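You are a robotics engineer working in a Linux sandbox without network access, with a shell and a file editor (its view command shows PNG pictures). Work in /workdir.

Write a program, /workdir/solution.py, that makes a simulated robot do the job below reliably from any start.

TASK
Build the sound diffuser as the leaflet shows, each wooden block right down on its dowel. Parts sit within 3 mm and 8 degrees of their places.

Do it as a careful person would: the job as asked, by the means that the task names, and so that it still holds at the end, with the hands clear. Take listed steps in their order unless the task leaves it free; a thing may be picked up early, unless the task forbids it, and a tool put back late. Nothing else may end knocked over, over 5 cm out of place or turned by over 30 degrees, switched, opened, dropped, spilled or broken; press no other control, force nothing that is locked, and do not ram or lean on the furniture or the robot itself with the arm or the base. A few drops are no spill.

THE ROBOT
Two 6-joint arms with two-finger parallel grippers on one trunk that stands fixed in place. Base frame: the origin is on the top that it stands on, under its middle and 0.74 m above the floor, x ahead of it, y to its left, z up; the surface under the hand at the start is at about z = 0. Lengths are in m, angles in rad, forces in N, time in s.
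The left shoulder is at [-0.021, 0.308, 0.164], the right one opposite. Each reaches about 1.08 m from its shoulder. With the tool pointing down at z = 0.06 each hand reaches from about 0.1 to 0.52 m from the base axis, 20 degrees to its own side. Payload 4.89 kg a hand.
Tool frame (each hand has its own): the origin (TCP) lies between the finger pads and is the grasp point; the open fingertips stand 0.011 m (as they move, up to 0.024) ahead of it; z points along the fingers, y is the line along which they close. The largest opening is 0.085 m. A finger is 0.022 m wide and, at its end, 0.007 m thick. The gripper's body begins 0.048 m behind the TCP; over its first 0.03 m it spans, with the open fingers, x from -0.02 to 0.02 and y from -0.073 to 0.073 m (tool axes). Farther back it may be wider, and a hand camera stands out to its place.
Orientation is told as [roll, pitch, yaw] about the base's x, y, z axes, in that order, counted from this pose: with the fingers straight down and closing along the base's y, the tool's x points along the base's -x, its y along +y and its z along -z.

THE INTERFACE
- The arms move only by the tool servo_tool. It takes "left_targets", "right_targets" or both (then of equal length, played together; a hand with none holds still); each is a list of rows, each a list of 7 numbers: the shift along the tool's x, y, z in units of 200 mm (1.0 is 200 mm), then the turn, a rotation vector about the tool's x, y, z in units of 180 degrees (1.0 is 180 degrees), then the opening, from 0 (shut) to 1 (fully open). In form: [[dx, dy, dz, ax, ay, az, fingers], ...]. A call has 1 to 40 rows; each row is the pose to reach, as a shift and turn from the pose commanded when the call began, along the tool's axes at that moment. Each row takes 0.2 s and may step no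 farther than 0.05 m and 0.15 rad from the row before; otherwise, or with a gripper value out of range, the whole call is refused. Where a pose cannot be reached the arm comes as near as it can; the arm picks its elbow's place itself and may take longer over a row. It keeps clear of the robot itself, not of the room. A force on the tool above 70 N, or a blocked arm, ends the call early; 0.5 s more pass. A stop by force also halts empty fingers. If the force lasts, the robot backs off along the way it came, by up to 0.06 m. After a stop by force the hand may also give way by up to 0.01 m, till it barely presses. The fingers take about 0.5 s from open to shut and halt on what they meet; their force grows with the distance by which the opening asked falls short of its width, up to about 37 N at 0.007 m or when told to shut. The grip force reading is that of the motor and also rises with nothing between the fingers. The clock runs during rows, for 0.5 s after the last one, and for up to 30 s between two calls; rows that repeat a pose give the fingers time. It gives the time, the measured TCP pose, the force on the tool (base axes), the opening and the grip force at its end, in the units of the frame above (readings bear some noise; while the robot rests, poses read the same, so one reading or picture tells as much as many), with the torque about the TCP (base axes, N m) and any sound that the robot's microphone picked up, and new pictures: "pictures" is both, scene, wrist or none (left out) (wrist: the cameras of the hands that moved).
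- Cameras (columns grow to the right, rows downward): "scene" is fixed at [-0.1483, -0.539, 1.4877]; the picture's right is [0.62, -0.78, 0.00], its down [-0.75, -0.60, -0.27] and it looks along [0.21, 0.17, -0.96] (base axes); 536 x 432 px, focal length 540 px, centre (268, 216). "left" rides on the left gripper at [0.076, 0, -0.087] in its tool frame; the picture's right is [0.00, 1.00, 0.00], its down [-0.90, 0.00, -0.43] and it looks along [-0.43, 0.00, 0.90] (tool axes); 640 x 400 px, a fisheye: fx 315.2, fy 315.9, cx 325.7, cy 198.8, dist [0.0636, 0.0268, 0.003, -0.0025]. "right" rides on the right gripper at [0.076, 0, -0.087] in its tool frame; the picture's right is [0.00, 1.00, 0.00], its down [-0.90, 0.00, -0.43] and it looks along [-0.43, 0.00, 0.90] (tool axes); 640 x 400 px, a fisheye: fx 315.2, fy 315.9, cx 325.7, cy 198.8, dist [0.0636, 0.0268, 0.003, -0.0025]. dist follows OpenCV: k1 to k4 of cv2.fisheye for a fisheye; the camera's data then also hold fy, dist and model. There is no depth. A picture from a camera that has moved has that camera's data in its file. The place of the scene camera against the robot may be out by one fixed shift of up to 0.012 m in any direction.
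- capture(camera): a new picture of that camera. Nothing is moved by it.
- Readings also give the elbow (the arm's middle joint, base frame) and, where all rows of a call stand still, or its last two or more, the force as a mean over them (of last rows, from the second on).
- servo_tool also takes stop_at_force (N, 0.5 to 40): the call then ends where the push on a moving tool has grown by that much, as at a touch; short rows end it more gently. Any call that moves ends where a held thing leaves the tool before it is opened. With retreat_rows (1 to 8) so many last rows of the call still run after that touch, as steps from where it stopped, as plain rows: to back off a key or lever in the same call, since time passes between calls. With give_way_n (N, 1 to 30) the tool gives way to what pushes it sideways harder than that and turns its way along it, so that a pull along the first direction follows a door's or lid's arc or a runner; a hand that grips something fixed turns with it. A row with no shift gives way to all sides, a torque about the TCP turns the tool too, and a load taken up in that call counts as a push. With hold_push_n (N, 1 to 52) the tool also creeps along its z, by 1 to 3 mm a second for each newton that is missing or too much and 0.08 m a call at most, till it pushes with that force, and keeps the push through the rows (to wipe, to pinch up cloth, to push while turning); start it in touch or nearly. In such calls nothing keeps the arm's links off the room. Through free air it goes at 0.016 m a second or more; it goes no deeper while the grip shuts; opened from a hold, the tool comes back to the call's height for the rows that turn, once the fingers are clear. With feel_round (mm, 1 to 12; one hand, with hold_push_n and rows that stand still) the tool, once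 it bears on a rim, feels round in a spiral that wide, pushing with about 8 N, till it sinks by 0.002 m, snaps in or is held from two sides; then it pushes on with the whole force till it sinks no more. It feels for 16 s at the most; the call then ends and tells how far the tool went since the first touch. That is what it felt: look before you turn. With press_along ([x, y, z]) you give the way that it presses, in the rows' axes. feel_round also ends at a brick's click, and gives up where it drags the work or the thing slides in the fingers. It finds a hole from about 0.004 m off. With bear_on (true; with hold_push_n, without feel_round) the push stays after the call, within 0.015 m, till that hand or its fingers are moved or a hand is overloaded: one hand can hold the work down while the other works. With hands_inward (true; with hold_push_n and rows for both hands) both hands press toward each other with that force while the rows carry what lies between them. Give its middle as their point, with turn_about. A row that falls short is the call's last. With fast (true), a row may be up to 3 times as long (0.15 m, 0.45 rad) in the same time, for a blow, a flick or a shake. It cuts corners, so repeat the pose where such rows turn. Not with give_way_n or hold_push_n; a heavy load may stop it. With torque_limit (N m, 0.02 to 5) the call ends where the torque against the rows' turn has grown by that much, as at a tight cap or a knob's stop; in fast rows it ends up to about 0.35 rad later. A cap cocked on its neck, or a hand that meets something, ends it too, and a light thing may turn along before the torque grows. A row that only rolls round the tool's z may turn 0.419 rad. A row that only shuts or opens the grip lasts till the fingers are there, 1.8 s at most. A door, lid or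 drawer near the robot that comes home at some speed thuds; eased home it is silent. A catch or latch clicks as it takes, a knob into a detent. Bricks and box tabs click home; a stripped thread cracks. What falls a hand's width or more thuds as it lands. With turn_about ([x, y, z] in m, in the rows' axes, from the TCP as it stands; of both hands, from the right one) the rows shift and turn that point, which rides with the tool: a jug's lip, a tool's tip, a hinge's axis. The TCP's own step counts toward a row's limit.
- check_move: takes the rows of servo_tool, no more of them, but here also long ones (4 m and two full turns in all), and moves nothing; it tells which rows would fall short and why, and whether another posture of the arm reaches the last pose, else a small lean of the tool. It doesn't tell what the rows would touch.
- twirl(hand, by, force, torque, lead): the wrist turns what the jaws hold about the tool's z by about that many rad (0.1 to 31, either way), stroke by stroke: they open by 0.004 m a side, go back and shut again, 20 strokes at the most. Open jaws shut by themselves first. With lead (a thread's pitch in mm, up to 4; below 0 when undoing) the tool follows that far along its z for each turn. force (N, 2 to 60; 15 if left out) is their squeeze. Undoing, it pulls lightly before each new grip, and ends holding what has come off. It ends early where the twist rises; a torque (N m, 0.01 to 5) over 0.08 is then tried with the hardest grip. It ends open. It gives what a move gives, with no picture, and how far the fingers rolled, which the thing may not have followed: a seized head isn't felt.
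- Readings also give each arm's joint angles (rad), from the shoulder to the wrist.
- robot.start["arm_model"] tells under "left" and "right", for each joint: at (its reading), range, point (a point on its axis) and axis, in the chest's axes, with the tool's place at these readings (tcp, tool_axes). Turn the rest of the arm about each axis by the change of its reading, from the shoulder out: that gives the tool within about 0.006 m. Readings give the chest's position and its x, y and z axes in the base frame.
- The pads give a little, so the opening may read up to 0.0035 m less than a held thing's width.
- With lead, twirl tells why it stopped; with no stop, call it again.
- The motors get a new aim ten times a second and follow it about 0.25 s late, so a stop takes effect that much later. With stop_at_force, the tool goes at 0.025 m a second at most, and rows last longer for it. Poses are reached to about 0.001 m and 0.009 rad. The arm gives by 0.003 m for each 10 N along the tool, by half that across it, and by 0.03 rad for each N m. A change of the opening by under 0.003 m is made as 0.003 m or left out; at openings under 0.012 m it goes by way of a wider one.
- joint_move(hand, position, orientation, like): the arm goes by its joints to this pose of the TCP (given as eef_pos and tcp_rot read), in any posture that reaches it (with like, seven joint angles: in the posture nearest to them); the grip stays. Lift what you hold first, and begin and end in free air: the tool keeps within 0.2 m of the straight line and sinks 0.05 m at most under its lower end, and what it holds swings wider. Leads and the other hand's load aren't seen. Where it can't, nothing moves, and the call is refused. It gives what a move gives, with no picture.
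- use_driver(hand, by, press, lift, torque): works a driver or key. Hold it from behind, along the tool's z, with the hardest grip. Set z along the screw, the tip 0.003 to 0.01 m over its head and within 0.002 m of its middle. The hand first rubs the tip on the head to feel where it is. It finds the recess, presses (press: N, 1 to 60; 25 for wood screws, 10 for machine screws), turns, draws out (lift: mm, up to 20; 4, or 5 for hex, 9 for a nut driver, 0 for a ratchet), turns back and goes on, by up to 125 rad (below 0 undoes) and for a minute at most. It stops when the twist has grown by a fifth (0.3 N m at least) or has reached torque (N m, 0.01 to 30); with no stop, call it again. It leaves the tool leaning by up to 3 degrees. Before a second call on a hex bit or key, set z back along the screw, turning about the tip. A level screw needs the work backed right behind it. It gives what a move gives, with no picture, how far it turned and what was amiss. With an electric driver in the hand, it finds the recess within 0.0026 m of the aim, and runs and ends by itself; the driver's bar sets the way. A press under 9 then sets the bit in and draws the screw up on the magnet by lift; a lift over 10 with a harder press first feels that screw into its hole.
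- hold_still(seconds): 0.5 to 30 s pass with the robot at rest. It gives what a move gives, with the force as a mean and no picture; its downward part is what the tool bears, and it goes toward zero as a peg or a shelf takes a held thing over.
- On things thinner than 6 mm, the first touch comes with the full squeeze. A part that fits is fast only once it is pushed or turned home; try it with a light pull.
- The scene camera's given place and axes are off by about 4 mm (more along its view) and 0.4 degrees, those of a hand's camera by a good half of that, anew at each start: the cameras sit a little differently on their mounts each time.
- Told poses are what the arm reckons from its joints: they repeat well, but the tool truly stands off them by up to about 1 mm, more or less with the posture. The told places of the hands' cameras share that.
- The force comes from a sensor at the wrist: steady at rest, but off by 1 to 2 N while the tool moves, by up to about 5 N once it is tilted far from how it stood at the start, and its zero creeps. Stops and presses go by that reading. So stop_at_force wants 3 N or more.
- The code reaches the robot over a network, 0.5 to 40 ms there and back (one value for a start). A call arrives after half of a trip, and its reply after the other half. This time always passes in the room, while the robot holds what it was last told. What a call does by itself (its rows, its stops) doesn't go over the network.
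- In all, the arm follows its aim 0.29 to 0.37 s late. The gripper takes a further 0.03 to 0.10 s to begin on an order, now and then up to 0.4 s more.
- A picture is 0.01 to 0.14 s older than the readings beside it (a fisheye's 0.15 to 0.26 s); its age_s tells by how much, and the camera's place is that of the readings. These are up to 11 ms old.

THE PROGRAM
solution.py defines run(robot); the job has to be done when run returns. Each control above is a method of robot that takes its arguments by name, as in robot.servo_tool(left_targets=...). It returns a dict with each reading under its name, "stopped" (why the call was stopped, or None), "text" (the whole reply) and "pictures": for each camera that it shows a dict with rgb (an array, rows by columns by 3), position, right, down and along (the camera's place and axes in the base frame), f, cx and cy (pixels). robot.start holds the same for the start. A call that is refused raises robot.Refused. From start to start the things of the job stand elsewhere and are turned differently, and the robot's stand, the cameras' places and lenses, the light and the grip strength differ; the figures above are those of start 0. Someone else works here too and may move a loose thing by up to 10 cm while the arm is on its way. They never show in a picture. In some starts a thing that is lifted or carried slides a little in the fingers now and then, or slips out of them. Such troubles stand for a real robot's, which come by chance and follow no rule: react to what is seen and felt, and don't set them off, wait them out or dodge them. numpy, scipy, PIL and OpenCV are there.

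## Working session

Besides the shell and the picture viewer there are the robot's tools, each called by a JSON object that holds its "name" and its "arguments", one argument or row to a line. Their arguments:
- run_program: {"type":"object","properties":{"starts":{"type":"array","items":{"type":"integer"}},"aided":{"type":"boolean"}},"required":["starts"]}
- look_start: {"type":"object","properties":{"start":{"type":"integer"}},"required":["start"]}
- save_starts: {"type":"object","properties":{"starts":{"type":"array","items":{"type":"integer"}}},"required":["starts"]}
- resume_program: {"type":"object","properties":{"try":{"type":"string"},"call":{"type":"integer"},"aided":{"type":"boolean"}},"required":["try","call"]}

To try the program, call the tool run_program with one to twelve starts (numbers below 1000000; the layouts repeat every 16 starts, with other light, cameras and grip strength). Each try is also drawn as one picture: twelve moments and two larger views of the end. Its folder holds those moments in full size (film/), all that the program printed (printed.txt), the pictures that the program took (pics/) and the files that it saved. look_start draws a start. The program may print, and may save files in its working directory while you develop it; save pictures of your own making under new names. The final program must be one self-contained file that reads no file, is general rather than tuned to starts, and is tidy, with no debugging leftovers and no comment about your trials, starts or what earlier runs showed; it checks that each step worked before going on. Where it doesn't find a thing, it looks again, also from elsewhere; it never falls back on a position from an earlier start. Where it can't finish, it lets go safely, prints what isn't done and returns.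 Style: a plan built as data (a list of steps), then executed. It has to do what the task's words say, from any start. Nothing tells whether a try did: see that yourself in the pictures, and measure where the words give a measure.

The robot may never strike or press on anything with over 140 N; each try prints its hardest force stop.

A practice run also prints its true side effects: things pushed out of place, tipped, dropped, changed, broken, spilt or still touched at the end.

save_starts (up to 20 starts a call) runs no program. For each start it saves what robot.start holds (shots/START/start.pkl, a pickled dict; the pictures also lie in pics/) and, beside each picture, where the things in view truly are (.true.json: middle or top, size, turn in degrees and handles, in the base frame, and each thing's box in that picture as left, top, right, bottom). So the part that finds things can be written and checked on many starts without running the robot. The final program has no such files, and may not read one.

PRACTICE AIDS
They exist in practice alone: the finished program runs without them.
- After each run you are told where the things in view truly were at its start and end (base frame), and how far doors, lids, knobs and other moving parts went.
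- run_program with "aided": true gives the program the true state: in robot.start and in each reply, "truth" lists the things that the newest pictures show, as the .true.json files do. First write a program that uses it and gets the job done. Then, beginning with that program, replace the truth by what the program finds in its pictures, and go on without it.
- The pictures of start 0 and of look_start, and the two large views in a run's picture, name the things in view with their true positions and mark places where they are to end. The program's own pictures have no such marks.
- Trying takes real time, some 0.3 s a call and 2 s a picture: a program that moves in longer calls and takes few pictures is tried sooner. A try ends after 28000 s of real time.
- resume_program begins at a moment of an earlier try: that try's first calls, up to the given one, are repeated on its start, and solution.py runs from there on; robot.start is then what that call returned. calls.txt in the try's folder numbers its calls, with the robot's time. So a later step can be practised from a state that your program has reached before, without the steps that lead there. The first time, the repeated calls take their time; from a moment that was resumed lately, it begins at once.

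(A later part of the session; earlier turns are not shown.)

```bash
cd /workdir; sed -n 520,955p solution.py
```

```text
    in shifts and turns along its own axes; the play adds a little freedom for the fine steps.
    The support is the share of the visible pieces of its edges that were found; the others were missed.
    """
    guess = frame
    for coarse in (True, False, False, False):
        reach = np.maximum(reach, 0.0 if coarse else play)
        free = np.nonzero(reach)[0]
        points = edges[view.sees(out_of(frame, edges), grown(moved(frame, solids), -0.001) + others).all(-1)]
        if len(points) < 6:
            return Fit(frame, 0.0, 0, points[:0, 2], np.zeros((0, 2)), np.zeros((0, 2)))
        pixels = view.project(out_of(frame, points))
        normals = unit(np.gradient(pixels, axis=1))[..., ::-1] * [1, -1]
        nudged = [view.project(out_of(frame @ pose(*np.split(step, 2)), points[:, 2])) for step in 1e-3 * np.diag(reach)[free]]
        slopes = 1e3 * ((nudged - pixels[:, 2]) * normals[:, 2]).sum(-1).T  # pixels per whole reach
        span = min(abs(slopes).sum(-1).max() + 3, 45) if coarse else 3.5
        offsets = np.arange(-round(span) - 1, round(span) + 1.1, 0.5)
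        profiles = view.sample(pixels[:, :, None] + offsets[:, None] * normals[:, :, None]).mean(1)
        strength, offsets = contrast(profiles[:, 4:], profiles[:, :-4]), offsets[2:-2]
        if coarse:
            change = best_alignment(strength, offsets, slopes)
        else:
            found, weights = nearest_edges(strength, offsets)
            strayed = np.concatenate(difference(guess, frame))[free] / reach[free]
            change = np.zeros(len(free))
            for _ in range(8):
                trust = slopes.T * weights / (1 + ((slopes @ change - found) / 0.6) ** 2)
                change = np.linalg.solve(trust @ slopes + 0.2 * np.eye(len(free)), trust @ found - 0.2 * strayed)
        step = np.zeros(6)
        step[free] = change * reach[free]
        frame = frame @ pose(*np.split(step, 2))
    good = (weights > 0.42) & (abs(slopes @ change - found) < 0.9)
    marks = pixels[:, 2] + found[:, None] * normals[:, 2]
    return Fit(frame, good.mean(), (~good).sum(), points[good, 2], marks[good], normals[good, 2])


def best_alignment(strength, offsets, slopes):
    """Try all changes of pose on a grid; return the one that lays most pieces on edges."""
    peaks = strength / (strength + 0.08) * (strength >= ndimage.maximum_filter1d(strength, 3, axis=1))
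    votes = ndimage.gaussian_filter1d(peaks, 2.0, axis=1)
    counts = np.minimum(np.percentile(abs(slopes), 90, axis=0).astype(int), 16)
    grid = np.stack(np.meshgrid(*[np.arange(-n, n + 1) / max(n, 1) for n in counts]), axis=-1).reshape(-1, len(counts))
    index = np.clip(np.rint((grid @ slopes.T - offsets[0]) * 2).astype(int), 0, len(offsets) - 1)
    scores = votes[np.arange(len(votes)), index].sum(-1)
    return grid[np.argmax(scores * (1 - 0.04 * (grid ** 2).sum(-1)))]


def nearest_edges(strength, offsets):
    """For each piece, the offset of the edge that is most likely its own, and a weight for it."""
    before, here, after = strength[:, :-2], strength[:, 1:-1], strength[:, 2:]
    worth = here / (here + 0.08) * ((here > before) & (here >= after) & (here > 0.035))
    at = np.arange(len(here)), np.argmax(worth * np.exp(-offsets[1:-1] ** 2 / 6), axis=1)
    fine = 0.25 * (after[at] - before[at]) / np.maximum(2 * here[at] - before[at] - after[at], 1e-6)
    return offsets[1:-1][at[1]] + np.clip(fine, -0.25, 0.25), worth[at]


# ------------------------------------------------------------------ the board


def cell_pose(cell, z):
    return pose(((cell[0] - 2) * PITCH, (cell[1] - 1.5) * PITCH, z))


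def block_half(wood):
    return np.array([SIDE, SIDE, HEIGHT[wood]]) / 2


def seat(cell, wood):
    """The middle of a block that is right down on its dowel, in the board's frame."""
    return cell_pose(cell, FLOOR + HEIGHT[wood] / 2)


def board_solids(built):
    """The tray, the tab and the blocks that are in place, in the board's frame."""
    return [box(np.eye(4), RIM * [-1, -1, 0], RIM),
            box(np.eye(4), (-TAB[0], -TAB[1], 0), (TAB[0], -RIM[1], TAB[2]))] \
        + [Box(seat(cell, wood), block_half(wood)) for cell, wood in built.items()]


def dowel_outline(top, eye):
    """The edge of a dowel's bright end: the chamfer's foot where the chamfer faces the eye, else its brow."""
    angles = np.linspace(0, 2 * np.pi, 30, endpoint=False).reshape(6, 5)
    outward = np.stack([np.cos(angles), np.sin(angles), 0 * angles], axis=-1)
    faces = (CHAMFER[1] * outward[:, 2:3] + CHAMFER[0] * UP) @ (eye - top) > 0
    return top + DOWEL_RADIUS * outward - np.where(faces[..., None], CHAMFER[1] * UP, CHAMFER[0] * outward)


def board_outline(built, eye):
    """The rim's outer edge, the free dowels' tops and the upper edges of the blocks in place."""
    edges = [ring_pieces(RIM * CORNERS, 0.02)]
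    for cell in CELLS:
        if cell in built:
            pieces = block_outline(Box(seat(cell, built[cell]), block_half(built[cell])), eye)
            edges.append(pieces[pieces[:, 0, 2] > FLOOR + HEIGHT[built[cell]] - 0.02])
        else:
            edges.append(dowel_outline(cell_pose(cell, DOWEL_TOP)[:3, 3], eye))
    return np.concatenate(edges)


def fit_board(view, board, built, others, reach, play=0.0):
    return fit_outline(view, board, board_outline(built, into(board, view.eye)), board_solids(built), others, reach, play)


def tab_poses(view, half_length):
    """Where a teal tab of this size may lie: x along it, either way round."""
    points = level_grid(view.eye, 0.6, TAB[2], 0.002)
    tints = view.tints(points)
    for limit in (-0.55, -0.42, -0.32):
        labels, _ = ndimage.label(view.frames(points) & (tints[..., 0] < limit) & (tints[..., 1] > -0.65))
        for number in np.nonzero(np.bincount(labels.ravel())[1:] > 40)[0] + 1:
            centre, size, degrees = cv2.minAreaRect(points[labels == number][:, :2].astype(np.float32))
            if abs(half_length - max(size) / 2) < 0.01 and min(size) < 0.04:
                yaw = np.radians(degrees + 90 * (size[1] > size[0]))
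                yield from (on_table(*centre, yaw), on_table(*centre, yaw + np.pi))


def find_board(view, built):
    """The board's pose, if the picture shows it."""
    guesses = [tab @ pose((0, (RIM[1] + TAB[1]) / 2, 0)) for tab in tab_poses(view, TAB[0])]
    fits = [fit_board(view, guess, built, [], (0.01, 0.008, 0, 0, 0, 0.06)) for guess in guesses]
    fits = [fit for fit in fits if fit.support > 0.7 and len(fit.points) > 60]
    return max(fits, key=lambda fit: fit.support).pose if fits else None


def calibrate(views, fits, guess):
    """From several fits of the board, find how the camera truly sits on its mount, and the board's pose."""
    def misses(values):
        board = guess @ on_table(*values[6:])
        result = [values[:6] * [1, 1, 0.5, 0.5, 0.5, 0.5] / 0.004]
        for view, fit in zip(views, fits):
            view.pose = view.told @ pose(values[:3], values[3:6])
            result.append(((view.project(out_of(board, fit.points)) - fit.pixels) * fit.normals).sum(-1))
        return np.concatenate(result)

    values = least_squares(misses, np.zeros(9), x_scale=1e-3, loss="soft_l1", f_scale=0.3).x
    return pose(values[:3], values[3:6]), guess @ on_table(*values[6:]), np.median(abs(misses(values)))


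# ------------------------------------------------------------------ the leaflet

INKS = {"maple": (0.1, 0.3, -0.4), "cherry": (0.5, 0.45, -0.75),
        "padauk": (0.8, 0.05, -1.05), "walnut": (0.2, 0.05, -1.3)}  # tints against the paper's
Leaflet = namedtuple("Leaflet", "solids pattern")


def find_leaflet(view, others):
    """Find the leaflet by its view from above and read the wood of each cell, if the picture shows it."""
    page = pose(turn=(np.pi / 2 - PAGE_LEAN, 0, 0))

    def printed(points):
        return out_of(page, points * [PRINT_SCALE, PRINT_SCALE, 0] + [0, PRINT_HEIGHT, 0])

    middles = np.array([cell_pose(cell, 0)[:3, 3] for cell in CELLS])
    squares = [ring_pieces(middle + CORNERS * PITCH / 2, PITCH) for middle in middles]
    edges = printed(np.concatenate([ring_pieces(RIM * CORNERS, 0.02), *squares]))
    tab = printed(np.array([0, -(RIM[1] + TAB[1]) / 2, 0]))
    for guess in tab_poses(view, TAB[0] * PRINT_SCALE):
        guess = guess @ pose((0, -tab[1], 0))
        if into(guess @ page, view.eye)[2] < 0.1:
            continue
        fit = fit_outline(view, guess, edges, [], others, (0.006, 0.008, 0, 0, 0, 0.12))
        spots = out_of(fit.pose, printed(middles[:, None] + CORNERS * PITCH / 5))
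        margin = out_of(fit.pose, printed(CORNERS * [RIM[0] + 0.012, PITCH, 0]))
        if fit.support < 0.75 or not view.sees(spots, others).all():
            continue
        tints = tint(view.colours(spots)) - np.median(tint(view.colours(margin)), axis=0)
        misses = length((np.median(tints, axis=1)[:, None] - np.array(list(INKS.values()))) * [1, 1, 0.6])
        nearest, second = np.sort(misses)[:, :2].T
        if (nearest < 0.55 * second).all():
            woods = [list(INKS)[n] for n in misses.argmin(axis=1)]
            return Leaflet([box(fit.pose @ page, *part) for part in (PAGE, STAND)], dict(zip(CELLS, woods)))
    return None


# ------------------------------------------------------------------ the loose blocks

TOP_TINTS = {"maple": (-0.27, -0.17, 0.48), "cherry": (0.11, 0.07, 0.14),
             "padauk": (0.42, -0.27, -0.13), "walnut": (-0.06, -0.25, -0.42)}
SIDE_TINTS = {"maple": (0.04, -0.04, -0.4), "cherry": (0.36, 0.24, -0.8),
              "padauk": (0.74, -0.12, -1.1), "walnut": (0.17, -0.07, -1.4)}
TRAY_TINT = (-0.31, -0.41, 0.15)
SHADOW = np.array([-0.15, -0.25, -0.8])  # what the hand's shadow adds to a tint
FLIP = pose(turn=(np.pi, 0, 0))
FACES = np.concatenate([np.eye(3), -np.eye(3)])
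FACE_SPOTS = np.array([[np.roll([sign, a, b], axis) for a, b in product((-0.6, 0, 0.6), repeat=2)]
                       for sign in (1, -1) for axis in range(3)])
SLOPES = (0.3, 0.985)  # how far up a face's normal points: between steep, slanting and level


@dataclass(eq=False)
class Block:
    """A loose block. Its frame lies in its middle, with z along its length and the hole toward -z."""
    wood: str
    pose: np.ndarray
    merit: float = 0.0  # how well the picture agreed
    distance: float = 1.0  # from the camera that measured it
    doubtful: bool = False  # seen badly, or perhaps no longer there
    proof: float = 0.0  # of which end has the hole
    cell: tuple = None  # of a built block that has to come off again

    @property
    def solid(self):
        return Box(self.pose, block_half(self.wood))

    @property
    def standing(self):
        return self.pose[2, 2] > 0.99 and self.pose[2, 3] < HEIGHT[self.wood] / 2 + 0.005

    def note_ends(self, view, others):
        """Look for the hole, a dark spot in one end, and turn the frame round if it is in the other."""
        for sign in (1, -1):
            rings = np.concatenate([0.002 * CORNERS, 0.009 * CORNERS]) * [1, 1, 0]
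            spots = out_of(self.pose, rings + sign * HEIGHT[self.wood] / 2 * UP)
            facing = unit(view.eye - spots.mean(0)) @ self.pose[:3, 2] * sign
            if facing > 0.45 and view.sees(spots, others).all():
                brightness = view.tints(spots)[:, 2]
                darkness = np.sort(brightness[4:])[1] - brightness[:4].mean()
                self.proof = min(self.proof - sign * facing * np.clip((darkness - 0.22) / 0.15, -1, 3), 1.2)
        if self.proof < 0:
            self.pose, self.proof = self.pose @ FLIP, min(-self.proof, 1.2)


def tint_miss(tints, expected):
    """How far tints lie from the expected one, given that they may be in shadow."""
    off, weights = tints - expected, np.array([1, 1, 0.4])
    shade = np.clip((off * SHADOW) @ weights ** 2 / (SHADOW ** 2 @ weights ** 2), 0, 1.3)
    return length((off - shade[..., None] * SHADOW) * weights) + 0.08 * shade


def top_candidates(view, centre, radius, wood):
    """Poses at which the picture, laid flat at the height of such a block's top, shows a square of its size."""
    step = 0.002
    points = level_grid(centre, radius, HEIGHT[wood], step)
    colours = cv2.GaussianBlur(view.colours(points), (0, 0), 0.6)
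    likely = view.frames(points) & (tint_miss(tint(cv2.blur(colours, (9, 9))) - view.bench, TOP_TINTS[wood]) < 0.3)
    rows, columns = np.nonzero(likely)
    if not len(rows):
        return []
    slopes = colour_slopes(colours)
    yaws = np.radians(np.arange(0, 180, 6))
    edges = []
    for yaw in yaws:
        across = length(slopes[0] * np.cos(yaw, dtype="f") + slopes[1] * np.sin(yaw, dtype="f"))
        along = length(slopes[1] * np.cos(yaw, dtype="f") - slopes[0] * np.sin(yaw, dtype="f"))
        edges.append(np.pad(np.maximum(across - along, 0) / (across + 0.06), 32))
    scores = []
    for n, yaw in enumerate(yaws[:15]):
        sides = []
        for axis, sign in product((0, 1), (1, -1)):
            normal = np.array([np.cos(yaw + axis * np.pi / 2), np.sin(yaw + axis * np.pi / 2)])
            spots = (sign * normal + np.outer(np.linspace(-0.75, 0.75, 6), normal[::-1] * [-1, 1])) * SIDE / 2 / step
            strength = edges[(n + 15 * axis) % 30]
            sides.append(np.mean([strength[rows + dy, columns + dx] for dx, dy in np.rint(spots).astype(int) + 32], axis=0))
        scores.append((np.mean(sides, axis=0) + np.min(sides, axis=0)) / 2)
    best = np.zeros(likely.shape)
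    best[likely] = np.max(scores, axis=0)
    peaks = ((best == ndimage.maximum_filter(best, 9)) & (best > 0.24))[likely]
    return [on_table(*point[:2], yaw, HEIGHT[wood] / 2)
            for point, yaw in zip(points[likely][peaks], yaws[np.argmax(scores, axis=0)[peaks]])]


def face_misses(tints, wood):
    """How far tints lie from this wood's, on a face that is steep, slanting or level."""
    misses = [tint_miss(tints, shade) for shade in np.linspace(SIDE_TINTS[wood], TOP_TINTS[wood], 4)]
    return np.stack([np.min(misses[:2], axis=0), np.min(misses, axis=0), misses[-1]], axis=-1)


def judge_block(view, wood, frame, others, reach, colour_weight=1.0):
    """Fit a block to the picture by sliding it along the level, and tell how well edges and colours agree."""
    level = on_table(*frame[:2, 3], 0)
    solid = Box(np.linalg.inv(level) @ frame, block_half(wood))
    fit = fit_outline(view, level, block_outline(solid, into(level, view.eye)), [solid], others, (reach, reach, 0, 0, 0, 30 * reach))
    frame, misses = fit.pose @ solid.pose, []
    normals = FACES @ frame[:3, :3].T
    for normal, spots in zip(normals, out_of(frame, FACE_SPOTS[:, ::2] * solid.half)):
        shown, slope = view.sees(spots, others), np.digitize(normal[2], SLOPES)
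        if normal[2] == normals[:, 2].max() and shown.sum() < 4:
            return Block(wood, frame)
        if unit(view.eye - spots.mean(0)) @ normal > 0.2 and shown.any():
            misses.append(face_misses(view.tints(spots[shown]), wood)[:, slope].mean() * (0.8, 0.8, 1)[slope])
    return Block(wood, frame, fit.support - colour_weight * max(misses, default=1), length(view.eye - frame[:3, 3]))


def fit_block(view, wood, frame, others, reach):
    """Fit a block in any pose to the picture; the reach is along its own axes."""
    edges = into(frame, block_outline(Box(frame, block_half(wood)), view.eye, 0.007))
    return fit_outline(view, frame, edges, [Box(np.eye(4), block_half(wood))], others, reach)


def seen_on_dowel(view, wood, place, others):
    """The place itself if the block sits right on it, its pose if it is turned or raised, or None if that does not show."""
    fit = fit_block(view, wood, place, others, (0.001, 0.001, 0.003, 0, 0, 0.1))
    for yaw in np.radians((0, 18, -18, 36, -36)):
        if fit.support < 0.85:
            other = fit_block(view, wood, place @ on_table(0, 0, yaw), others, (0.001, 0.001, 0.015, 0, 0, 0.2))
            if other.support > 0.7 and len(other.points) > max(1.3 * len(fit.points), 15):
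                fit = other
    shift, turn = difference(place, fit.pose)
    if shift[2] < 0.008 and abs(turn[2]) < 0.1:
        return place if fit.support > 0.6 and len(fit.points) > 9 else None
    return fit.pose if fit.support > 0.7 and len(fit.points) > 15 else None


def find_standing(view, centre, radius, known, hints):
    """The blocks that one picture shows standing round this place, or where the hints have them."""
    guesses = [(wood, frame) for wood in HEIGHT for frame in top_candidates(view, centre, radius, wood) if frame[0, 3] > -0.1]
    guesses += [(hint.wood, hint.pose) for hint in hints if hint.standing]
    found = []
    for block in sorted((judge_block(view, *guess, known, 0.003) for guess in guesses), key=lambda block: -block.merit):
        others = known + [other.solid for other in found]
        if block.merit > 0.25 and box_gaps(*stacked([block.solid]), others)[0] > -0.004:
            block = judge_block(view, block.wood, block.pose, others, 0.002)
            block.doubtful = block.merit < 0.37 + 0.8 * block.distance
            if block.merit > 0.5:
                found.append(block)
    return found


# ------------------------------------------------------------------ fallen blocks

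EDGE_FACES = np.array([(a, b) for a in range(6) for b in range(a) if a - b != 3])
EDGE_SPOTS = np.array([FACES[a] + FACES[b] + np.outer(np.linspace(-0.8, 0.8, 4), np.cross(FACES[a], FACES[b]))
                       for a, b in EDGE_FACES])


class Clues:
    """What one picture tells about a block of this wood that is not among the known things."""

    def __init__(self, view, wood, known):
        self.view, self.half = view, block_half(wood)
        pixels = np.moveaxis(np.indices(view.rgb.shape[:2])[::-1], 0, -1)
        twins = [solid for solid in known if np.allclose(solid.half, self.half, atol=0.003)]
        depth, twin_depth = (ray_depths(view.eye, view.rays(pixels[::2, ::2]), boxes).repeat(2, axis=0).repeat(2, axis=1)
                             for boxes in (view.blinds + known, twins))
        self.depth = np.pad(depth[1:-1, 1:-1], 1)
        colours = cv2.GaussianBlur(view.rgb, (0, 0), 0.8)
        tints = tint(colours) - view.bench
        rival = np.minimum(tint_miss(tints, 0), tint_miss(tints, TRAY_TINT)).clip(max=0.25)
        self.likeness = np.clip((rival[..., None] - face_misses(tints, wood)) / 0.1, -1, (twin_depth > depth)[..., None])
        across, down = colour_slopes(colours)
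        edges = ((across + 1j * down) ** 2).sum(-1) / ((across ** 2 + down ** 2).sum(-1) + 0.06 ** 2)
        self.edges = [ndimage.gaussian_filter(edges, blur) * np.hypot(1, 0.7 * blur) for blur in (4, 2, 1)]

    def find(self, points):
        """Where the points fall in the picture, and whether no known thing hides them."""
        pixels = self.view.project(points)
        column, row = np.moveaxis(np.clip(np.rint(pixels).astype(int), 0, np.array(self.depth.shape[::-1]) - 1), -1, 0)
        return pixels, (row, column), length(points - self.view.eye) < self.depth[row, column]

    def middles(self, points):
        """How much each point looks like the middle of such a block."""
        _, at, shown = self.find(points)
        return cv2.GaussianBlur(self.likeness[..., 1] * (self.depth > 0.15), (0, 0), 8)[at] * shown

    def scores(self, middles, turns, stage):
        """How well each pose of the block agrees with the colours and the edges; later stages are sharper."""
        def placed(spots):
            return (spots.reshape(-1, 3) * self.half @ turns.transpose(0, 2, 1) + middles[:, None]).reshape(-1, *spots.shape)

        normals = FACES @ turns.transpose(0, 2, 1)
        facing = (unit(self.view.eye - placed(FACES)) * normals).sum(-1)
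        _, at, shown = self.find(placed(FACE_SPOTS))
        shade = np.digitize(normals[..., 2], SLOPES)[..., None]
        colour = ((self.likeness[(*at, shade)] * shown).mean(-1) * np.maximum(facing, 0)).sum(-1)
        pixels, at, shown = self.find(placed(EDGE_SPOTS))
        along = unit(pixels[:, :, -1] - pixels[:, :, 0]) @ [1, -1j]
        edges = -(self.edges[stage][at] * along[..., None] ** 2).real
        return 0.4 * colour + (((edges - 0.2) * shown).mean(-1) * (facing[:, EDGE_FACES].max(-1) > 0.05)).sum(-1) / 6


def best_pose(clues, wood, seed, known):
    """Breed poses round the seed. Return the best agreement with all pictures, and its pose."""
    chance, half = np.random.default_rng(0), block_half(wood)
    core = np.outer((-1, 0, 1), (half[2] - half.min()) * UP)
    middles, turns = seed + chance.normal(0, 0.008, (5000, 3)), Rotation.random(5000, chance)
    for step in range(15):
        axes = turns.as_matrix()
        room = point_gaps((core @ axes.transpose(0, 2, 1) + middles[:, None]).reshape(-1, 3), known).reshape(len(axes), -1).min(-1)
        scores = sum(clue.scores(middles, axes, step // 5) for clue in clues) - 200 * np.maximum(half.min() - 0.005 - room, 0)
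        best = np.argsort(-scores)[:int(200 * 0.8 ** step)]
        parents = np.resize(best, 1000)
        spread = 0.85 ** step * chance.random((1000, 1)) * (np.arange(1000) >= len(best))[:, None]
        middles = middles[parents] + 0.008 * spread * chance.normal(size=(1000, 3))
        turns = Rotation.from_rotvec(0.3 * spread * chance.normal(size=(1000, 3))) * turns[parents]
    return scores.max(), settled(pose(middles[0], turns[0].as_rotvec()), wood)


def settled(frame, wood):
    """The pose flat on the bench, if this one is close to it."""
    normal = max(FACES @ frame[:3, :3].T, key=lambda normal: normal[2])
    flat = pose(frame[:3, 3]) @ pose(turn=np.cross(normal, UP)) @ pose(-frame[:3, 3]) @ frame
    drop = flat[2, 3] - abs(flat[2, :3]) @ block_half(wood)
    return raised(flat, -drop) if normal[2] > 0.994 and drop < 0.005 else frame


def fallen_candidates(views, wood, known):
    """Scores and poses for a block of this wood, from the places where its colour gathers."""
    solids = [Box(solid.pose, solid.half + (0.002 if solid.half[0] == SIDE / 2 else -0.004)) for solid in known + [BENCH_TOP]]
    clues = [Clues(view, wood, solids) for view in views]
    points = np.array([level_grid(views[-1].eye * [0.5, 1, 0], 0.5, z, 0.008) for z in np.arange(0.018, 0.18, 0.008)])
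    worth = sum(clue.middles(points) for clue in clues)
    worth[worth > 0.5] *= point_gaps(points[worth > 0.5], solids).min(axis=1) > 0.012
    peaks = (worth == ndimage.maximum_filter(worth, 5)) & (worth > 0.5)
    seeds, candidates = points[peaks][np.argsort(-worth[peaks])], []
    while len(seeds) and len(candidates) < 5:
        near = [solid for solid, gap in zip(solids, point_gaps(seeds[:1], solids)[0]) if gap < 0.1]
        candidates.append(best_pose([clue for clue in clues if clue.view.frames(seeds[0])], wood, seeds[0], near + [BENCH_TOP]))
        seeds = seeds[1:][point_gaps(seeds[1:], [Box(candidates[-1][1], block_half(wood))])[:, 0] > 0]
    return candidates


def find_fallen(views, woods, known):
    """Blocks of these woods in any pose. Those that only one picture shows well are doubtful."""
    guesses = [(score, wood, frame) for wood in woods for score, frame in fallen_candidates(views, wood, known)]
    found = []
    for _, wood, frame in sorted(guesses, key=lambda guess: -guess[0]):
        others = known + [other.solid for other in found]
        block, *rest = sorted((judge_block(view, wood, frame, others, 0.002) for view in views), key=lambda block: -block.merit)
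        if block.merit > 0.55 and box_gaps(*stacked([block.solid]), others)[0] > -0.01:
            block.doubtful = not rest or rest[0].merit < 0.62 or block.merit < 0.7
            found.append(block)
    return found


def find_clutter(views, centre, known):
    """Posts that fill whatever else stands near this place: the space through which no picture shows the bench."""
    step, count = 0.01, 3
    points = np.array([level_grid(centre, 0.1795, z, step) for z in np.arange(0.005, ROOM_TOP, step)])
    clear = np.any([view.sees(points) & (tint_miss(view.tints(points), 0) < 0.1) for view in views], axis=0)
    clear |= point_gaps(points[1].reshape(-1, 3), known).min(axis=1).reshape(clear.shape[1:]) < 0.015
    tops = ndimage.maximum_filter(step * np.cumprod(~clear, axis=0).sum(axis=0), count)
    return [box(pose(point), step * count / 2 * np.array([-1, -1, 0]), (step * count / 2, step * count / 2, top))
            for point, top in zip(points[0, 1::count, 1::count].reshape(-1, 3), tops[1::count, 1::count].ravel()) if top > 0.035]

# ------------------------------------------------------------------ what is known of the bench

KIT_TOP = FLOOR + max(HEIGHT.values())
```

```bash
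cd /workdir; sed -n 953,1250p solution.py
```

```text
# ------------------------------------------------------------------ what is known of the bench

KIT_TOP = FLOOR + max(HEIGHT.values())
BENCH_TOP = box(np.eye(4), (-1, -2, -1), (2, 2, 0))
PROOF = 0.4  # enough to tell which end has the hole
ROOM_TOP = 0.3  # no thing on the bench is taken to be higher


def slab(top, near=-1.0, right=-2.0, left=2.0):
    return box(np.eye(4), (near, right, -0.5), (2, left, top))


def beside(ys, top):
    return [slab(top, left=min(ys)), slab(top, right=max(ys))]


class Bench:
    """The board, the leaflet and the blocks, as last seen."""

    def __init__(self):
        self.board = self.leaflet = None
        self.built = {}  # wood by cell
        self.blocks = []
        self.extent = []  # the places where the kit's things have been seen
        self.unsettled = False  # a block has fallen and not been looked for yet
        self.strays, self.clutter = [], []  # blocks that have rolled away from the kit, and the things seen round them

    def fixed(self, built=None):
        return (moved(self.board, board_solids(self.built if built is None else built)) if self.board is not None else []) \
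            + (self.leaflet.solids if self.leaflet else [])

    def things(self, but=None):
        return self.fixed({cell: wood for cell, wood in self.built.items() if not but or cell != but.cell}) \
            + [block.solid for block in self.blocks if block is not but]

    def sure(self):
        return [block for block in self.blocks if not block.doubtful]

    def known(self, but=None):
        return self.fixed() + [block.solid for block in self.sure() if block is not but]

    def neighbours(self, cell):
        return [other for other in self.built if length(np.subtract(other, cell)) < 1.5]

    def span(self, margin):
        """How far the kit reaches to the right and to the left. Beyond it stand other people's things."""
        ys = [y for _, y in self.extent]
        return [min(ys) - margin, max(ys) + margin]

    def unknown(self):
        """Where the hands must not go, for not having been looked at."""
        if not self.extent:
            return [slab(ROOM_TOP)]
        ys = self.span(0.2) + [block.pose[1, 3] + side for block in self.blocks if block in self.strays for side in (-0.16, 0.16)]
        return beside(ys, ROOM_TOP) + ([] if self.leaflet else [slab(ROOM_TOP, near=0.42)])

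    def ceiling(self):
        """Ways through the air keep above this. A block that is missing may lie on top of the others."""
        return slab(KIT_TOP + SIDE * self.unsettled)

    def dowels(self):
        half = np.array([DOWEL_RADIUS, DOWEL_RADIUS, DOWEL_TOP / 2])
        return [Box(self.board @ cell_pose(cell, half[2]), half) for cell in CELLS if cell not in self.built]

    def free_cells(self, wood):
        return [cell for cell in CELLS if self.leaflet.pattern[cell] == wood and cell not in self.built]

    def lacking(self, wood):
        """How many blocks of this wood are neither in place nor in sight."""
        return len(self.free_cells(wood)) - sum(block.wood == wood for block in self.sure())

    def wanted(self, woods):
        return [wood for wood in woods if self.lacking(wood) > 0]

    def add(self, found, views):
        """Take in blocks that these pictures showed, and forget the doubtful ones that they account for."""
        for new in found:
            if self.lacking(new.wood) > 0 or new.standing:
                self.blocks = [new] + [block for block in self.blocks if not block.doubtful or apart(block.pose, new.pose) > SIDE / 2]
                for view in views:
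                    if judge_block(view, new.wood, new.pose, self.known(new), 0.001).merit > 0.5:
                        new.note_ends(view, self.known(new))
        self.blocks = [block for block in self.blocks if not block.doubtful or self.lacking(block.wood) > 0]

    def loosen(self, block):
        """Count a built block as loose again."""
        del self.built[block.cell]
        self.blocks.append(block)
        block.cell, block.proof = None, PROOF

    def lose(self, wood, place):
        """A block fell from this place; it may have knocked any of those round it."""
        for block in self.blocks:
            block.doubtful |= apart(block.pose, place) < 0.2
        self.blocks.append(Block(wood, resting(wood, *place[:2, 3], 0, 0), doubtful=True))
        self.unsettled = True

    def settle(self):
        """The search is over: what it did not confirm is forgotten."""
        self.blocks, self.unsettled = self.sure(), False


# ------------------------------------------------------------------ planning

GRIP_DEPTH = 0.020  # fingertips stay over a neighbour of the next lower wood
PICK_OPENING, RELEASE_OPENING = 0.058, 0.052
PAD = 0.009  # from the fingertip to the middle of the grip
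MOST_LEAN = 1.05
AWKWARD = 4.0  # a move that costs more is worth a detour
SLANTS = (0, 0.05, -0.05, 0.1, -0.1)
REST = np.array([-2.0, -0.1, 0.9, 0.8, np.pi / 2, -1.0])  # nearly upright, out of the other arm's way
CAMERA, SIGHT = np.array([0.076, 0, -0.087]), unit(np.array([-0.4, 0, 0.92]))  # in the tool's frame
STANDING, LYING, ON_HEAD = [0], [np.pi / 2, -np.pi / 2], [np.pi]  # a block's turns about the line that the fingers close along

# Take the block with this grasp from the frame start to the frame end; cell is None for a place on the bench.
Move = namedtuple("Move", "cost arm block grasp start end cell dragged", defaults=(None, False))


def cheapest(moves):
    return min(moves, key=lambda move: move.cost, default=None)


def grasp_at(height, tilt, back=0.0):
    """The tool's pose in the frame of a block that it holds this high, closing along the block's y."""
    return tool_pose((0, 0, height), 0, tilt) @ pose((0, 0, PAD - fingertip(SIDE) - back))


def top_grasps(wood):
    """The grasps by which a block can be set on its dowel among the others."""
    return np.array([grasp_at(HEIGHT[wood] / 2 - GRIP_DEPTH + PAD * np.cos(tilt) + 0.011 * abs(np.sin(tilt)), tilt)
                     for tilt in np.linspace(-1, 1, 11)])


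def hold_depths(wood, grasps):
    """How far inside the block's outline the middle of the grip lies."""
    middles = grasps @ (0, 0, fingertip(SIDE) - PAD, 1)
    return (block_half(wood) - abs(middles[:, :3])).min(axis=1)


def all_grasps(wood):
    """Grasps from all round, at the ends and along the block, deep and shallow."""
    heights = np.linspace(-1, 1, 2 * round(HEIGHT[wood] / SIDE) + 1) * (HEIGHT[wood] / 2 - 0.011)
    tilts = np.linspace(-np.pi, np.pi, 32, endpoint=False)
    grasps = np.array([grasp_at(*values) for values in product(heights, tilts, (0, 0.009, 0.017))])
    fits = tool_gaps(grasps, hand_boxes(SIDE), [Box(np.eye(4), block_half(wood))]) > -0.001
    return grasps[fits & (hold_depths(wood, grasps) > 0.0019)]


def pinches(block):
    """Grasps from any side that pay no heed to the block's faces; they are only good for dragging it."""
    top = block.pose[2, 3] + abs(block.pose[2, :3]) @ block.solid.half
    tcps = [on_table(*block.pose[:2, 3], yaw, top - HEIGHT["maple"] / 2) @ top_grasps("maple")[::2] for yaw in np.radians(range(0, 360, 15))]
    grasps = np.linalg.inv(block.pose) @ np.concatenate(tcps)
    return grasps[openings(block.wood, grasps) < FULL_OPENING - 0.005]


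def openings(wood, grasps):
    """How wide the fingers open for each grasp."""
    return 2 * abs(grasps[..., :3, 1]) @ block_half(wood) + PICK_OPENING - SIDE


def grasps_for(block):
    return top_grasps(block.wood) if block.standing else all_grasps(block.wood)


def quarters(frames):
    """Each frame of a block with the three that only differ by quarter turns about its length."""
    return (frames[..., None, :, :] @ np.array([pose(turn=(0, 0, n * np.pi / 2)) for n in range(4)])).reshape(-1, 4, 4)


def resting(wood, x, y, yaw, turn):
    """The frame of a block that rests on the bench."""
    frame = on_table(x, y, yaw) @ pose(turn=(0, turn, 0))
    return raised(frame, abs(frame[2, :3]) @ block_half(wood))


def lean_costs(tcps):
    """The hand had best point down, and rather lean its camera down than up."""
    leans = np.arccos(np.clip(-tcps[:, 2, 2], -1, 1))
    return np.where((leans < MOST_LEAN) & (abs(tcps[:, 2, 1]) < 0.75), 0.3 * leans + 0.3 * leans ** 2 + 0.3 * np.maximum(tcps[:, 2, 0], 0), np.inf)


def suited(wood, grasps, turns):
    """Tell for each grasp whether it can set the block on a free bench in one of these turns."""
    tcps = np.concatenate([resting(wood, 0, 0, 0, turn) @ grasps for turn in turns])
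    fine = np.isfinite(lean_costs(tcps)) & (tool_gaps(tcps, hand_boxes(PICK_OPENING), [BENCH_TOP]) > 0.004)
    return fine.reshape(len(turns), -1).any(axis=0)


def hover(tcps, slant=0.0):
    """The poses above these at which the hand and its block clear the whole kit.

    The way up keeps between the fingers' faces, and ends so far to the side as the slant says.
    """
    result = raised(tcps, KIT_TOP + 0.02)
    across, rise = tcps[..., :2, 1], np.clip(tcps[..., 2:3, 1], -0.75, 0.75)
    result[..., :2, 3] += slant * across[..., ::-1] * [1, -1] - (KIT_TOP + 0.02) * across * rise / (1 - rise ** 2)
    return result


class Planner:
    """Chooses grasps, places to look from and ways through the air. It moves nothing."""

    def __init__(self, arms, bench):
        self.arms, self.bench = arms, bench
        self.refused = []  # arms and poses that the robot turned down
        self.coming = {}  # the cell that is filled next, with its wood
        self.snags = {arm: [] for arm in arms}  # places that a hand could not pass

    def other(self, arm):
        return next(other for other in self.arms if other is not arm)

    def other_links(self, arm):
        """The other arm's links, once it is at rest."""
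        other = self.other(arm)
        return other.links() if other.resting else other.posture(self.rest_joints(other))[1]

    def shoulder_range(self, arm, obstacles):
        """How far the shoulder can swing either way from the board; tall blocks near the base stand in its way."""
        tall = [solid for solid in obstacles if apart(solid.pose, pose(arm.base)) < 0.25 and solid.half[2] > 0.03]
        if not tall:
            return -np.pi, np.pi
        pans = np.linspace(-np.pi, np.pi, 127)
        free = arm.link_gaps(np.array([(pan, -0.3, *REST[2:]) for pan in pans]), tall) > 0.004
        x, y, _ = (self.bench.board[:3, 3] - arm.base) * arm.mirror
        stretches = ndimage.label(free)[0]
        return pans[stretches == stretches[np.argmax(free & (pans > np.arctan2(y, x) - 0.5))]][[0, -1]]

    def rest_joints(self, arm):
        """The posture to rest in, on the board's side of any block that stands, or is about to, in the shoulder's way."""
        obstacles = self.bench.things() + self.bench.fixed(self.coming)
        return np.append(max(REST[0], self.shoulder_range(arm, obstacles)[0] + 0.15), REST[1:])

    def change_cost(self, arm):
        return 0.5 * (not self.other(arm).resting) + 3 * (not arm.calibrated)

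    def body_costs(self, arm, tcps, obstacles):
        """How awkward each pose is for the arm itself; infinite where it cannot be taken."""
        joints = arm.joints_for(tcps)
        gaps = arm.body_gaps(joints, self.other_links(arm))
        if (gaps > 0).any():
            gaps[gaps > 0] = np.minimum(gaps[gaps > 0], arm.link_gaps(joints[gaps > 0], obstacles) - 0.004)
            low, high = self.shoulder_range(arm, obstacles)
            gaps[(joints[:, 0] < low - 0.1) | (joints[:, 0] > high + 0.1)] = -1
        for side, tcp in self.refused:
            gaps[(side == arm.side) & (abs(tcps - tcp).max(axis=(1, 2)) < 0.02)] = -1
        return np.where(gaps > 0, 25 * np.maximum(0.02 - gaps, 0), np.inf)

    def way_costs(self, arm, tcps, grasps, slant, hand, load, obstacles):
        """How awkward the way up from each pose is, with any load held in each grasp; infinite where it is barred."""
        rises, worst = hover(tcps, slant) - tcps, np.zeros(len(tcps))
        for share in (1, 0.25, 0.5, 0.75, 0.08) + (0.03,) * bool(slant):
            alive = np.isfinite(worst)
            poses, near = tcps[alive] + share * rises[alive], obstacles if share > 0.05 else self.bench.dowels()
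            gaps = tool_gaps(poses @ np.linalg.inv(grasps[alive]), grown(load, -0.004 * (share < 0.1)), near) + 0.002 if load else 1
            free = np.minimum(gaps, tool_gaps(poses, hand, obstacles)) > 0.006 * bool(slant) * (share > 0.1)
            worst[alive] = np.where(free, np.maximum(worst[alive], self.body_costs(arm, poses, obstacles)), np.inf)
        return worst + 2 * abs(slant)

    def approaches(self, arm, wood, frames, grasps, obstacles, on_board=False, dragged=False):
        """The cost and the slant of coming down with each grasp (rows) on each frame of a block (columns)."""
        tcps, held = (frames @ grasps[:, None]).reshape(-1, 4, 4), grasps.repeat(len(frames), axis=0)
        hand = hand_boxes(RELEASE_OPENING if on_board else openings(wood, grasps).max(initial=PICK_OPENING))
        load = [] if dragged else [Box(np.eye(4), block_half(wood))]
        costs = lean_costs(tcps) + 30 * np.maximum(0.011 - hold_depths(wood, held), 0)
        alive = np.isfinite(costs)
        gaps = tool_gaps(tcps[alive], hand, obstacles + [BENCH_TOP] + self.bench.unknown() + self.bench.dowels() * (not on_board))
        costs[alive] += np.where(gaps > 0.0025, 30 * np.maximum(0.012 - gaps, 0), np.inf)
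        (strains, ways), slants = np.full((2, len(tcps)), np.inf), np.zeros(len(tcps))
        strains[np.isfinite(costs)] = self.body_costs(arm, tcps[np.isfinite(costs)], obstacles)
        for slant in SLANTS[:1 if on_board else None]:
            poor = np.nonzero(ways > strains + 0.1 + 2 * abs(slant))[0]
            if len(poor):
                tried = self.way_costs(arm, tcps[poor], held[poor], slant, hand, load, obstacles)
                slants[poor[tried < ways[poor]]], ways[poor] = slant, np.minimum(tried, ways[poor])
        alive = np.isfinite(ways)
        bulk = tool_gaps(tcps[alive], hand[:3], obstacles + [BENCH_TOP])
        fringe, clutter = (tool_gaps(tcps[alive], hand, boxes) for boxes in (beside(self.bench.span(0.07), KIT_TOP), self.bench.clutter))
        costs[alive] += 25 * np.maximum(0.02 - bulk, 0) + np.clip(-30 * fringe, 0, 1.5) + 200 * np.maximum(0.01 - clutter, 0)
        return np.reshape([costs + np.maximum(strains, ways), slants], (2, len(grasps), len(frames)))

    def options(self, *arguments, **kind):
        """The costs of the approaches; infinite where there is none."""
        return self.approaches(*arguments, **kind)[0]

    def approaches_for(self, move, frames, on_board=False):
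        """The costs and the slants with which the move's arm and grasp come down on these frames of its block."""
        return self.approaches(move.arm, move.block.wood, frames, move.grasp[None], self.bench.things(move.block), on_board, move.dragged)[:, 0]

    def slant(self, move, frame):
        return self.approaches_for(move, frame[None])[1, 0]

    def best_frame(self, move, frames, on_board=False):
        """The frame for the block that suits the move best, or None."""
        costs, _ = self.approaches_for(move, frames, on_board)
        return frames[costs.argmin()] if np.isfinite(costs).any() else None

    def moves(self, block, start, ends, grasps, cell=None):
```

```bash
cd /workdir; sed -n 1250,1492p solution.py
```

```text
    def moves(self, block, start, ends, grasps, cell=None):
        """The moves that bring the block from the start to each of the ends, the cheapest first."""
        moves, starts, obstacles = [], quarters(start), self.bench.things(block)
        for arm in self.arms:
            picks = self.options(arm, block.wood, starts, grasps, obstacles)
            best = [n for n in np.argsort(picks.min(axis=1))[:16] if np.isfinite(picks[n]).any()]
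            if best:
                costs = picks[best].min(axis=1)[:, None] + self.options(arm, block.wood, ends, grasps[best], obstacles, cell is not None)
                moves += [Move(cost + self.change_cost(arm), arm, block, grasps[n], starts[picks[n].argmin()], end, cell)
                          for end, cost, n in zip(ends, costs.min(axis=0), np.take(best, costs.argmin(axis=0))) if np.isfinite(cost)]
        return sorted(moves, key=lambda move: move.cost)

    def can_take(self, wood, frames, grasps, obstacles, on_board=False):
        """Tell for each frame of a block whether a hand can come down on it."""
        costs = [self.options(arm, wood, quarters(frames), grasps, obstacles, on_board) for arm in self.arms]
        return np.isfinite(costs).any(axis=(0, 1)).reshape(-1, 4).any(axis=1)

    def next_cell(self, wood):
        """The free cell of this wood to fill first: going backward, the one that best bears being last drops out."""
        bench = self.bench
        cells = bench.free_cells(wood)

        def cost_if_last(cell):
            place = bench.board @ seat(cell, wood)
            obstacles = bench.fixed({**bench.built, **{other: wood for other in cells if other != cell}})
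            return min(self.options(arm, wood, quarters(place), top_grasps(wood), obstacles, True).min()
                       + 5 * apart(place, pose(arm.base)) for arm in self.arms)

        while len(cells) > 1:
            cells.remove(min(cells, key=cost_if_last))
        return cells[0]

    def next_move(self, wood, cell):
        """The move that fills the cell, or else one that must come before it. Fallen blocks are stood up first."""
        bench, self.coming = self.bench, {cell: wood}
        for arm in self.arms:
            arm.resting &= arm.joints()[0] > self.rest_joints(arm)[0] - 0.2
        fallen = sorted((block for block in bench.sure() if not block.standing), key=lambda block: -block.pose[2, 3])
        move = first(map(self.set_aside, fallen)) or first(map(self.free, fallen))
        if move:
            return move
        place = bench.board @ seat(cell, wood)
        blocks = [block for block in bench.sure() if block.wood == wood and block.standing]

        def to_place(block, frame):
            return self.moves(block, frame, quarters(place), top_grasps(wood), cell)

        moves = [move for block in blocks for move in to_place(block, block.pose)]
        if moves:
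            move = min(moves, key=lambda move: move.cost + self.convenience(move.start))
            return self.rescue(move) or move
        return first(self.set_aside(block, lambda spot: to_place(block, spot)) for block in blocks) \
            or self.clear_way(wood, place, top_grasps(wood)) or first(map(self.free, blocks))

    def bearings(self, places):
        """The arm nearest to the board, and the angles at which these places lie from its base."""
        arm = min(self.arms, key=lambda arm: length(arm.base - self.bench.board[:3, 3]))
        x, y, _ = ((places - arm.base) * arm.mirror).T
        return arm, np.arctan2(y, x)

    def convenience(self, frame):
        """Blocks that lie far from the board, or behind a shoulder, are best taken early."""
        return 1.5 * (min(self.bearings(frame[:3, 3])[1], 0) - apart(frame, self.bench.board))

    def cut_off(self, places, built):
        """Tell for each place whether the blocks on these cells leave both arms little room to get there."""
        arm, bearings = self.bearings(places)
        return (bearings < self.shoulder_range(arm, self.bench.fixed(built))[0] + 0.65) & (length(places - self.other(arm).base) > 0.8)

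    def rescue(self, move):
        """Set aside a block that would be hard to get at after this move."""
        bench = self.bench

        def handy(block, frame, built):
            return not self.cut_off(frame[:3, 3], built) and self.can_take(block.wood, frame, top_grasps(block.wood), bench.fixed(built))[0]

        return first(self.set_aside(block, lambda spot: handy(block, spot, bench.leaflet.pattern))
                     for block in bench.sure() if block is not move.block and block.standing
                     and not handy(block, block.pose, {**bench.built, move.cell: move.block.wood}))

    def free(self, block):
        """A move that helps to get at a block that no hand can take where it is."""
        wood, frame, grasps = block.wood, block.pose, grasps_for(block)
        if self.can_take(wood, frame, grasps, self.bench.things(block))[0]:
            return None
        return self.clear_way(wood, frame, grasps, block) \
            or self.drag(block, np.concatenate(quarters(np.eye(4))[:, None] @ grasps)) or self.drag(block, pinches(block)) \
            or self.clear_way(wood, frame, pinches(block), block) or self.clear_way(wood, frame, grasps, block, self.bench.built)

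    def drag(self, block, grasps):
        """A move that drags the block a little way, to where it can be taken."""
        wood, obstacles = block.wood, self.bench.things(block)
        grasps = grasps[np.isfinite([self.options(arm, wood, block.pose[None], grasps, obstacles, dragged=True) for arm in self.arms]).any(axis=(0, 2))]
        if not len(grasps):
            return None
        shifts = [distance * np.array([np.cos(way), np.sin(way), 0]) for distance in (0.05, 0.08) for way in np.radians(range(0, 360, 30))]
        ways = np.array([[pose(share * shift) @ block.pose for share in (0, 0.25, 0.5, 0.75, 1)] for shift in shifts])
        room = tool_gaps(ways.reshape(-1, 4, 4), [Box(np.eye(4), block.solid.half)], obstacles).reshape(len(ways), -1)
        ways = ways[(room > np.minimum(room[:, :1] - 0.001, 0.004)).all(axis=1) & (room[:, -1] > 0.004)]
        moves = []
        for arm, way in product(self.arms, ways[self.can_take(wood, ways[:, -1], grasps_for(block), obstacles)]):
            costs = self.options(arm, wood, way, grasps, obstacles, dragged=True).sum(axis=1)
            if np.isfinite(costs).any():
                moves.append(Move(costs.min() + self.change_cost(arm), arm, block, grasps[costs.argmin()], way[0], way[-1], dragged=True))
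        return cheapest(moves)

    def clear_way(self, wood, frame, grasps, own=None, cells=()):
        """Set aside a block that keeps these grasps from the own one, or from a place on the board.

        Besides the loose blocks, only those on these cells may be moved.
        """
        bench = self.bench
        blocks = [Block(bench.built[cell], bench.board @ seat(cell, bench.built[cell]), cell=cell) for cell in cells] \
            + sorted((block for block in bench.sure() if block is not own), key=lambda block: -apart(block.pose, frame))
        staying, hindrances = bench.fixed({cell: bench.built[cell] for cell in bench.built if cell not in cells}), []
        if not self.can_take(wood, frame, grasps, staying, not own)[0]:
            return None
        for block in blocks:
            if self.can_take(wood, frame, grasps, staying + [block.solid], not own)[0]:
                staying.append(block.solid)
            else:
                hindrances.insert(0, block)
        return first(self.set_aside(block, lambda spot: self.can_take(wood, frame, grasps, staying + [Box(spot, block.solid.half)], not own)[0]
                                    and apart(spot, frame) > 0.12) for block in hindrances)

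    def free_spots(self, block, turns):
        """Frames for the block on the kit's part of the bench, those with most room first."""
        (near, right), (far, left) = np.min(self.bench.extent, axis=0), np.max(self.bench.extent, axis=0)
        reach = (HEIGHT[block.wood] if turns == LYING else SIDE) / 2
        points = np.array(list(product(np.arange(near, far, 0.03), np.arange(right, left, 0.03), [SIDE / 2])))
        bases = [rod_box(arm.base * [1, 1, 0], arm.base, 0.13) for arm in self.arms] + [rod_box(*rod) for rod in TRUNK]
        room = point_gaps(points, self.bench.things(block) + bases).min(axis=1)
        by_then = {cell: wood for cell, wood in self.bench.leaflet.pattern.items() if HEIGHT[wood] <= HEIGHT[block.wood]}
        worth = np.minimum(room, 0.12) - 0.05 * length(points - block.pose[:3, 3]) - 0.2 * self.cut_off(points, by_then)
        worth[room < np.hypot(reach, SIDE / 2) + 0.007] = -1
        spots = []
        while worth.max() > -1 and len(spots) < (200 if turns == LYING else 360):
            point = points[np.argmax(worth)]
            worth[length(points - point) < 0.05] = -1
            spots += [resting(block.wood, *point[:2], yaw, turn) for yaw in np.radians(np.arange(0, 360, 30)) for turn in turns]
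        return np.array(spots).reshape(-1, 4, 4)

    def set_aside(self, block, suits=None):
        """A move that stands the block on a free spot that suits, or else brings a fallen block nearer to standing."""
        wood, grasps = block.wood, grasps_for(block)
        stages = [(STANDING, None)] if block.standing else [(STANDING, None), (LYING, STANDING), (LYING, LYING), (ON_HEAD, LYING)]
        choices = []
        for turns, next_turns in stages:
            moves = self.moves(block, block.pose, self.free_spots(block, turns), grasps[suited(wood, grasps, turns)])
            next_grasps = grasps[suited(wood, grasps, next_turns)] if next_turns else None
            move = first(move for move in moves[:60 if next_turns else None] if (not suits or suits(move.end))
                         and (not next_turns or self.can_take(wood, move.end, next_grasps, self.bench.things(block))[0]))
            if move:
                choices.append(move._replace(cost=move.cost + 2 * bool(next_turns)))
                if move.cost < AWKWARD:
                    break
        return cheapest(choices)

    def put_away(self, move):
        """The move with another end on the bench, for a block that is already in the fingers."""
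        for turns in (STANDING, LYING, ON_HEAD):
            spots = self.free_spots(move.block, turns)
            end = self.best_frame(move, spots[length(spots[:, :2, 3] - move.end[:2, 3]) > 0.06])
            if end is not None:
                return move._replace(end=end, cell=None)
        return None

    def viewpoints(self, target, distance, earlier, arms, sight):
        """Arms and poses from which to look at the target along the sight, the best first and unlike the earlier ones."""
        bench, choices = self.bench, []
        yaws, tilts, ranges = np.array(list(product(np.radians(np.arange(0, 360, 30)), (0.25, -0.05, 0.55, 0.85, -0.4), (1, 1.35)))).T
        tcps = np.array([tool_pose((0, 0, 0), yaw, tilt) for yaw, tilt in zip(yaws, tilts)])
        sights = tcps[:, :3, :3] @ SIGHT
        eyes = target - distance * ranges[:, None] * sights
        tcps[:, :3, 3] = eyes - tcps[:, :3, :3] @ CAMERA
        patch = level_grid(target, 0.11, target[2], 0.05).reshape(-1, 3)
        for arm in arms:
            free = tool_gaps(tcps, arm.boxes(), bench.things() + bench.unknown() + bench.clutter + [bench.ceiling()]) > 0.02
            costs = self.body_costs(arm, tcps, bench.things()) + self.change_cost(arm) + 2 * (ranges - sights @ sight)
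            for n in np.nonzero(free & np.isfinite(costs))[0]:
                joints = arm.joints_for(tcps[n])
                rods = arm.posture(joints)[1][:LINKS] + self.other_links(arm) + TRUNK
                cost = costs[n] + 0.08 * length(joints - arm.joints())
                cost += 3 * hidden(eyes[n], patch, [rod_box(*rod) for rod in rods] + bench.fixed()[2:]).mean()
                cost += sum(np.exp(-(length(view.eye - eyes[n]) / 0.08) ** 2)
                            + 0.5 * np.exp(-length(view.pose[:3, 0] - tcps[n, :3, 1]) ** 2) for view in earlier[-4:])
                choices.append((cost, arm, tcps[n]))
        return [choice[1:] for choice in sorted(choices, key=lambda choice: choice[0])]

    def route(self, arm, goal):
        """The tool poses, one a row, of a way through the air to these joint angles; None if there is none."""
        start, links, things, carried = arm.joints(), self.other(arm).links(), self.bench.things(), arm.boxes()
        barriers = things + [self.bench.ceiling()], self.bench.unknown(), self.bench.clutter

        def gaps(joints):
            tcps = arm.posture(joints)[0]
            return np.array([arm.body_gaps(joints, links) - 0.005, arm.link_gaps(joints, things) - 0.003,
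                             *(tool_gaps(tcps, carried, boxes) - 0.008 for boxes in barriers),
                             length(tcps[:, None, :3, 3] - np.reshape(self.snags[arm], (-1, 3))).min(axis=1, initial=1) - 0.06]).T

        def postures(way):
            return np.concatenate([swing(arm, a, b) for a, b in zip(way, way[1:])])

        def clear(way):
            return np.isfinite(way).all() and (gaps(postures(way)) > least).all()

        def lifted(joints, by):
            higher = arm.joints_for(raised(arm.posture(joints)[0], by))
            return higher + 2 * np.pi * np.round((joints - higher) / (2 * np.pi))

        def ways():
            rolls = [roll for roll in goal[5] + 2 * np.pi * np.arange(-1, 2) if abs(roll) < 4.8]
            ends = [np.append(goal[:5], roll) for roll in sorted(rolls, key=lambda roll: abs(roll - start[5]))]
            for end in ends:
                yield [start, end]
                yield from ([start, lifted((start + end) / 2, by), end] for by in (0.05, 0.12, 0.22))
                yield from ([start, lifted(start, by), lifted(end, by), end] for by in (0.06, 0.15, 0.28))
            chance = np.random.default_rng(0)
            vias = np.array([start, *ends])[chance.integers(len(ends) + 1, size=(2, 1500))]
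            vias = vias[0] + (vias[1] - vias[0]) * chance.random((1500, 1))
            vias += chance.normal(size=(1500, 6)) * chance.random((1500, 1)) * [0.6, 0.5, 0.6, 0.6, 0.5, 0.8]
            vias = vias[(gaps(vias) > 0).all(axis=1) & (length(arm.joints_for(arm.posture(vias)[0])[:, :5] - vias[:, :5]) < 0.01)]
            yield from joined_trees([[start]], [[end] for end in ends], vias[:300], clear)

        least = np.minimum(gaps(np.array([start, goal])).min(axis=0) - 0.001, 0)
        return next((list(arm.posture(postures(way))[0]) for way in ways() if clear(way)), None)


def joined_trees(outward, inward, vias, clear):
    """Grow two trees of ways through the vias; yield a whole way whenever they meet."""
    for via in vias:
        grown = []
        for tree in (outward, inward):
            nearest = sorted(tree, key=lambda way: length(way[-1] - via) + 0.3 * len(way))[:2]
            way = next((way + [via] for way in nearest if clear([way[-1], via])), None)
            if way:
                tree.append(way)
                grown.append(way)
        if len(grown) == 2:
            yield grown[0] + grown[1][-2::-1]


# ------------------------------------------------------------------ the job
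```

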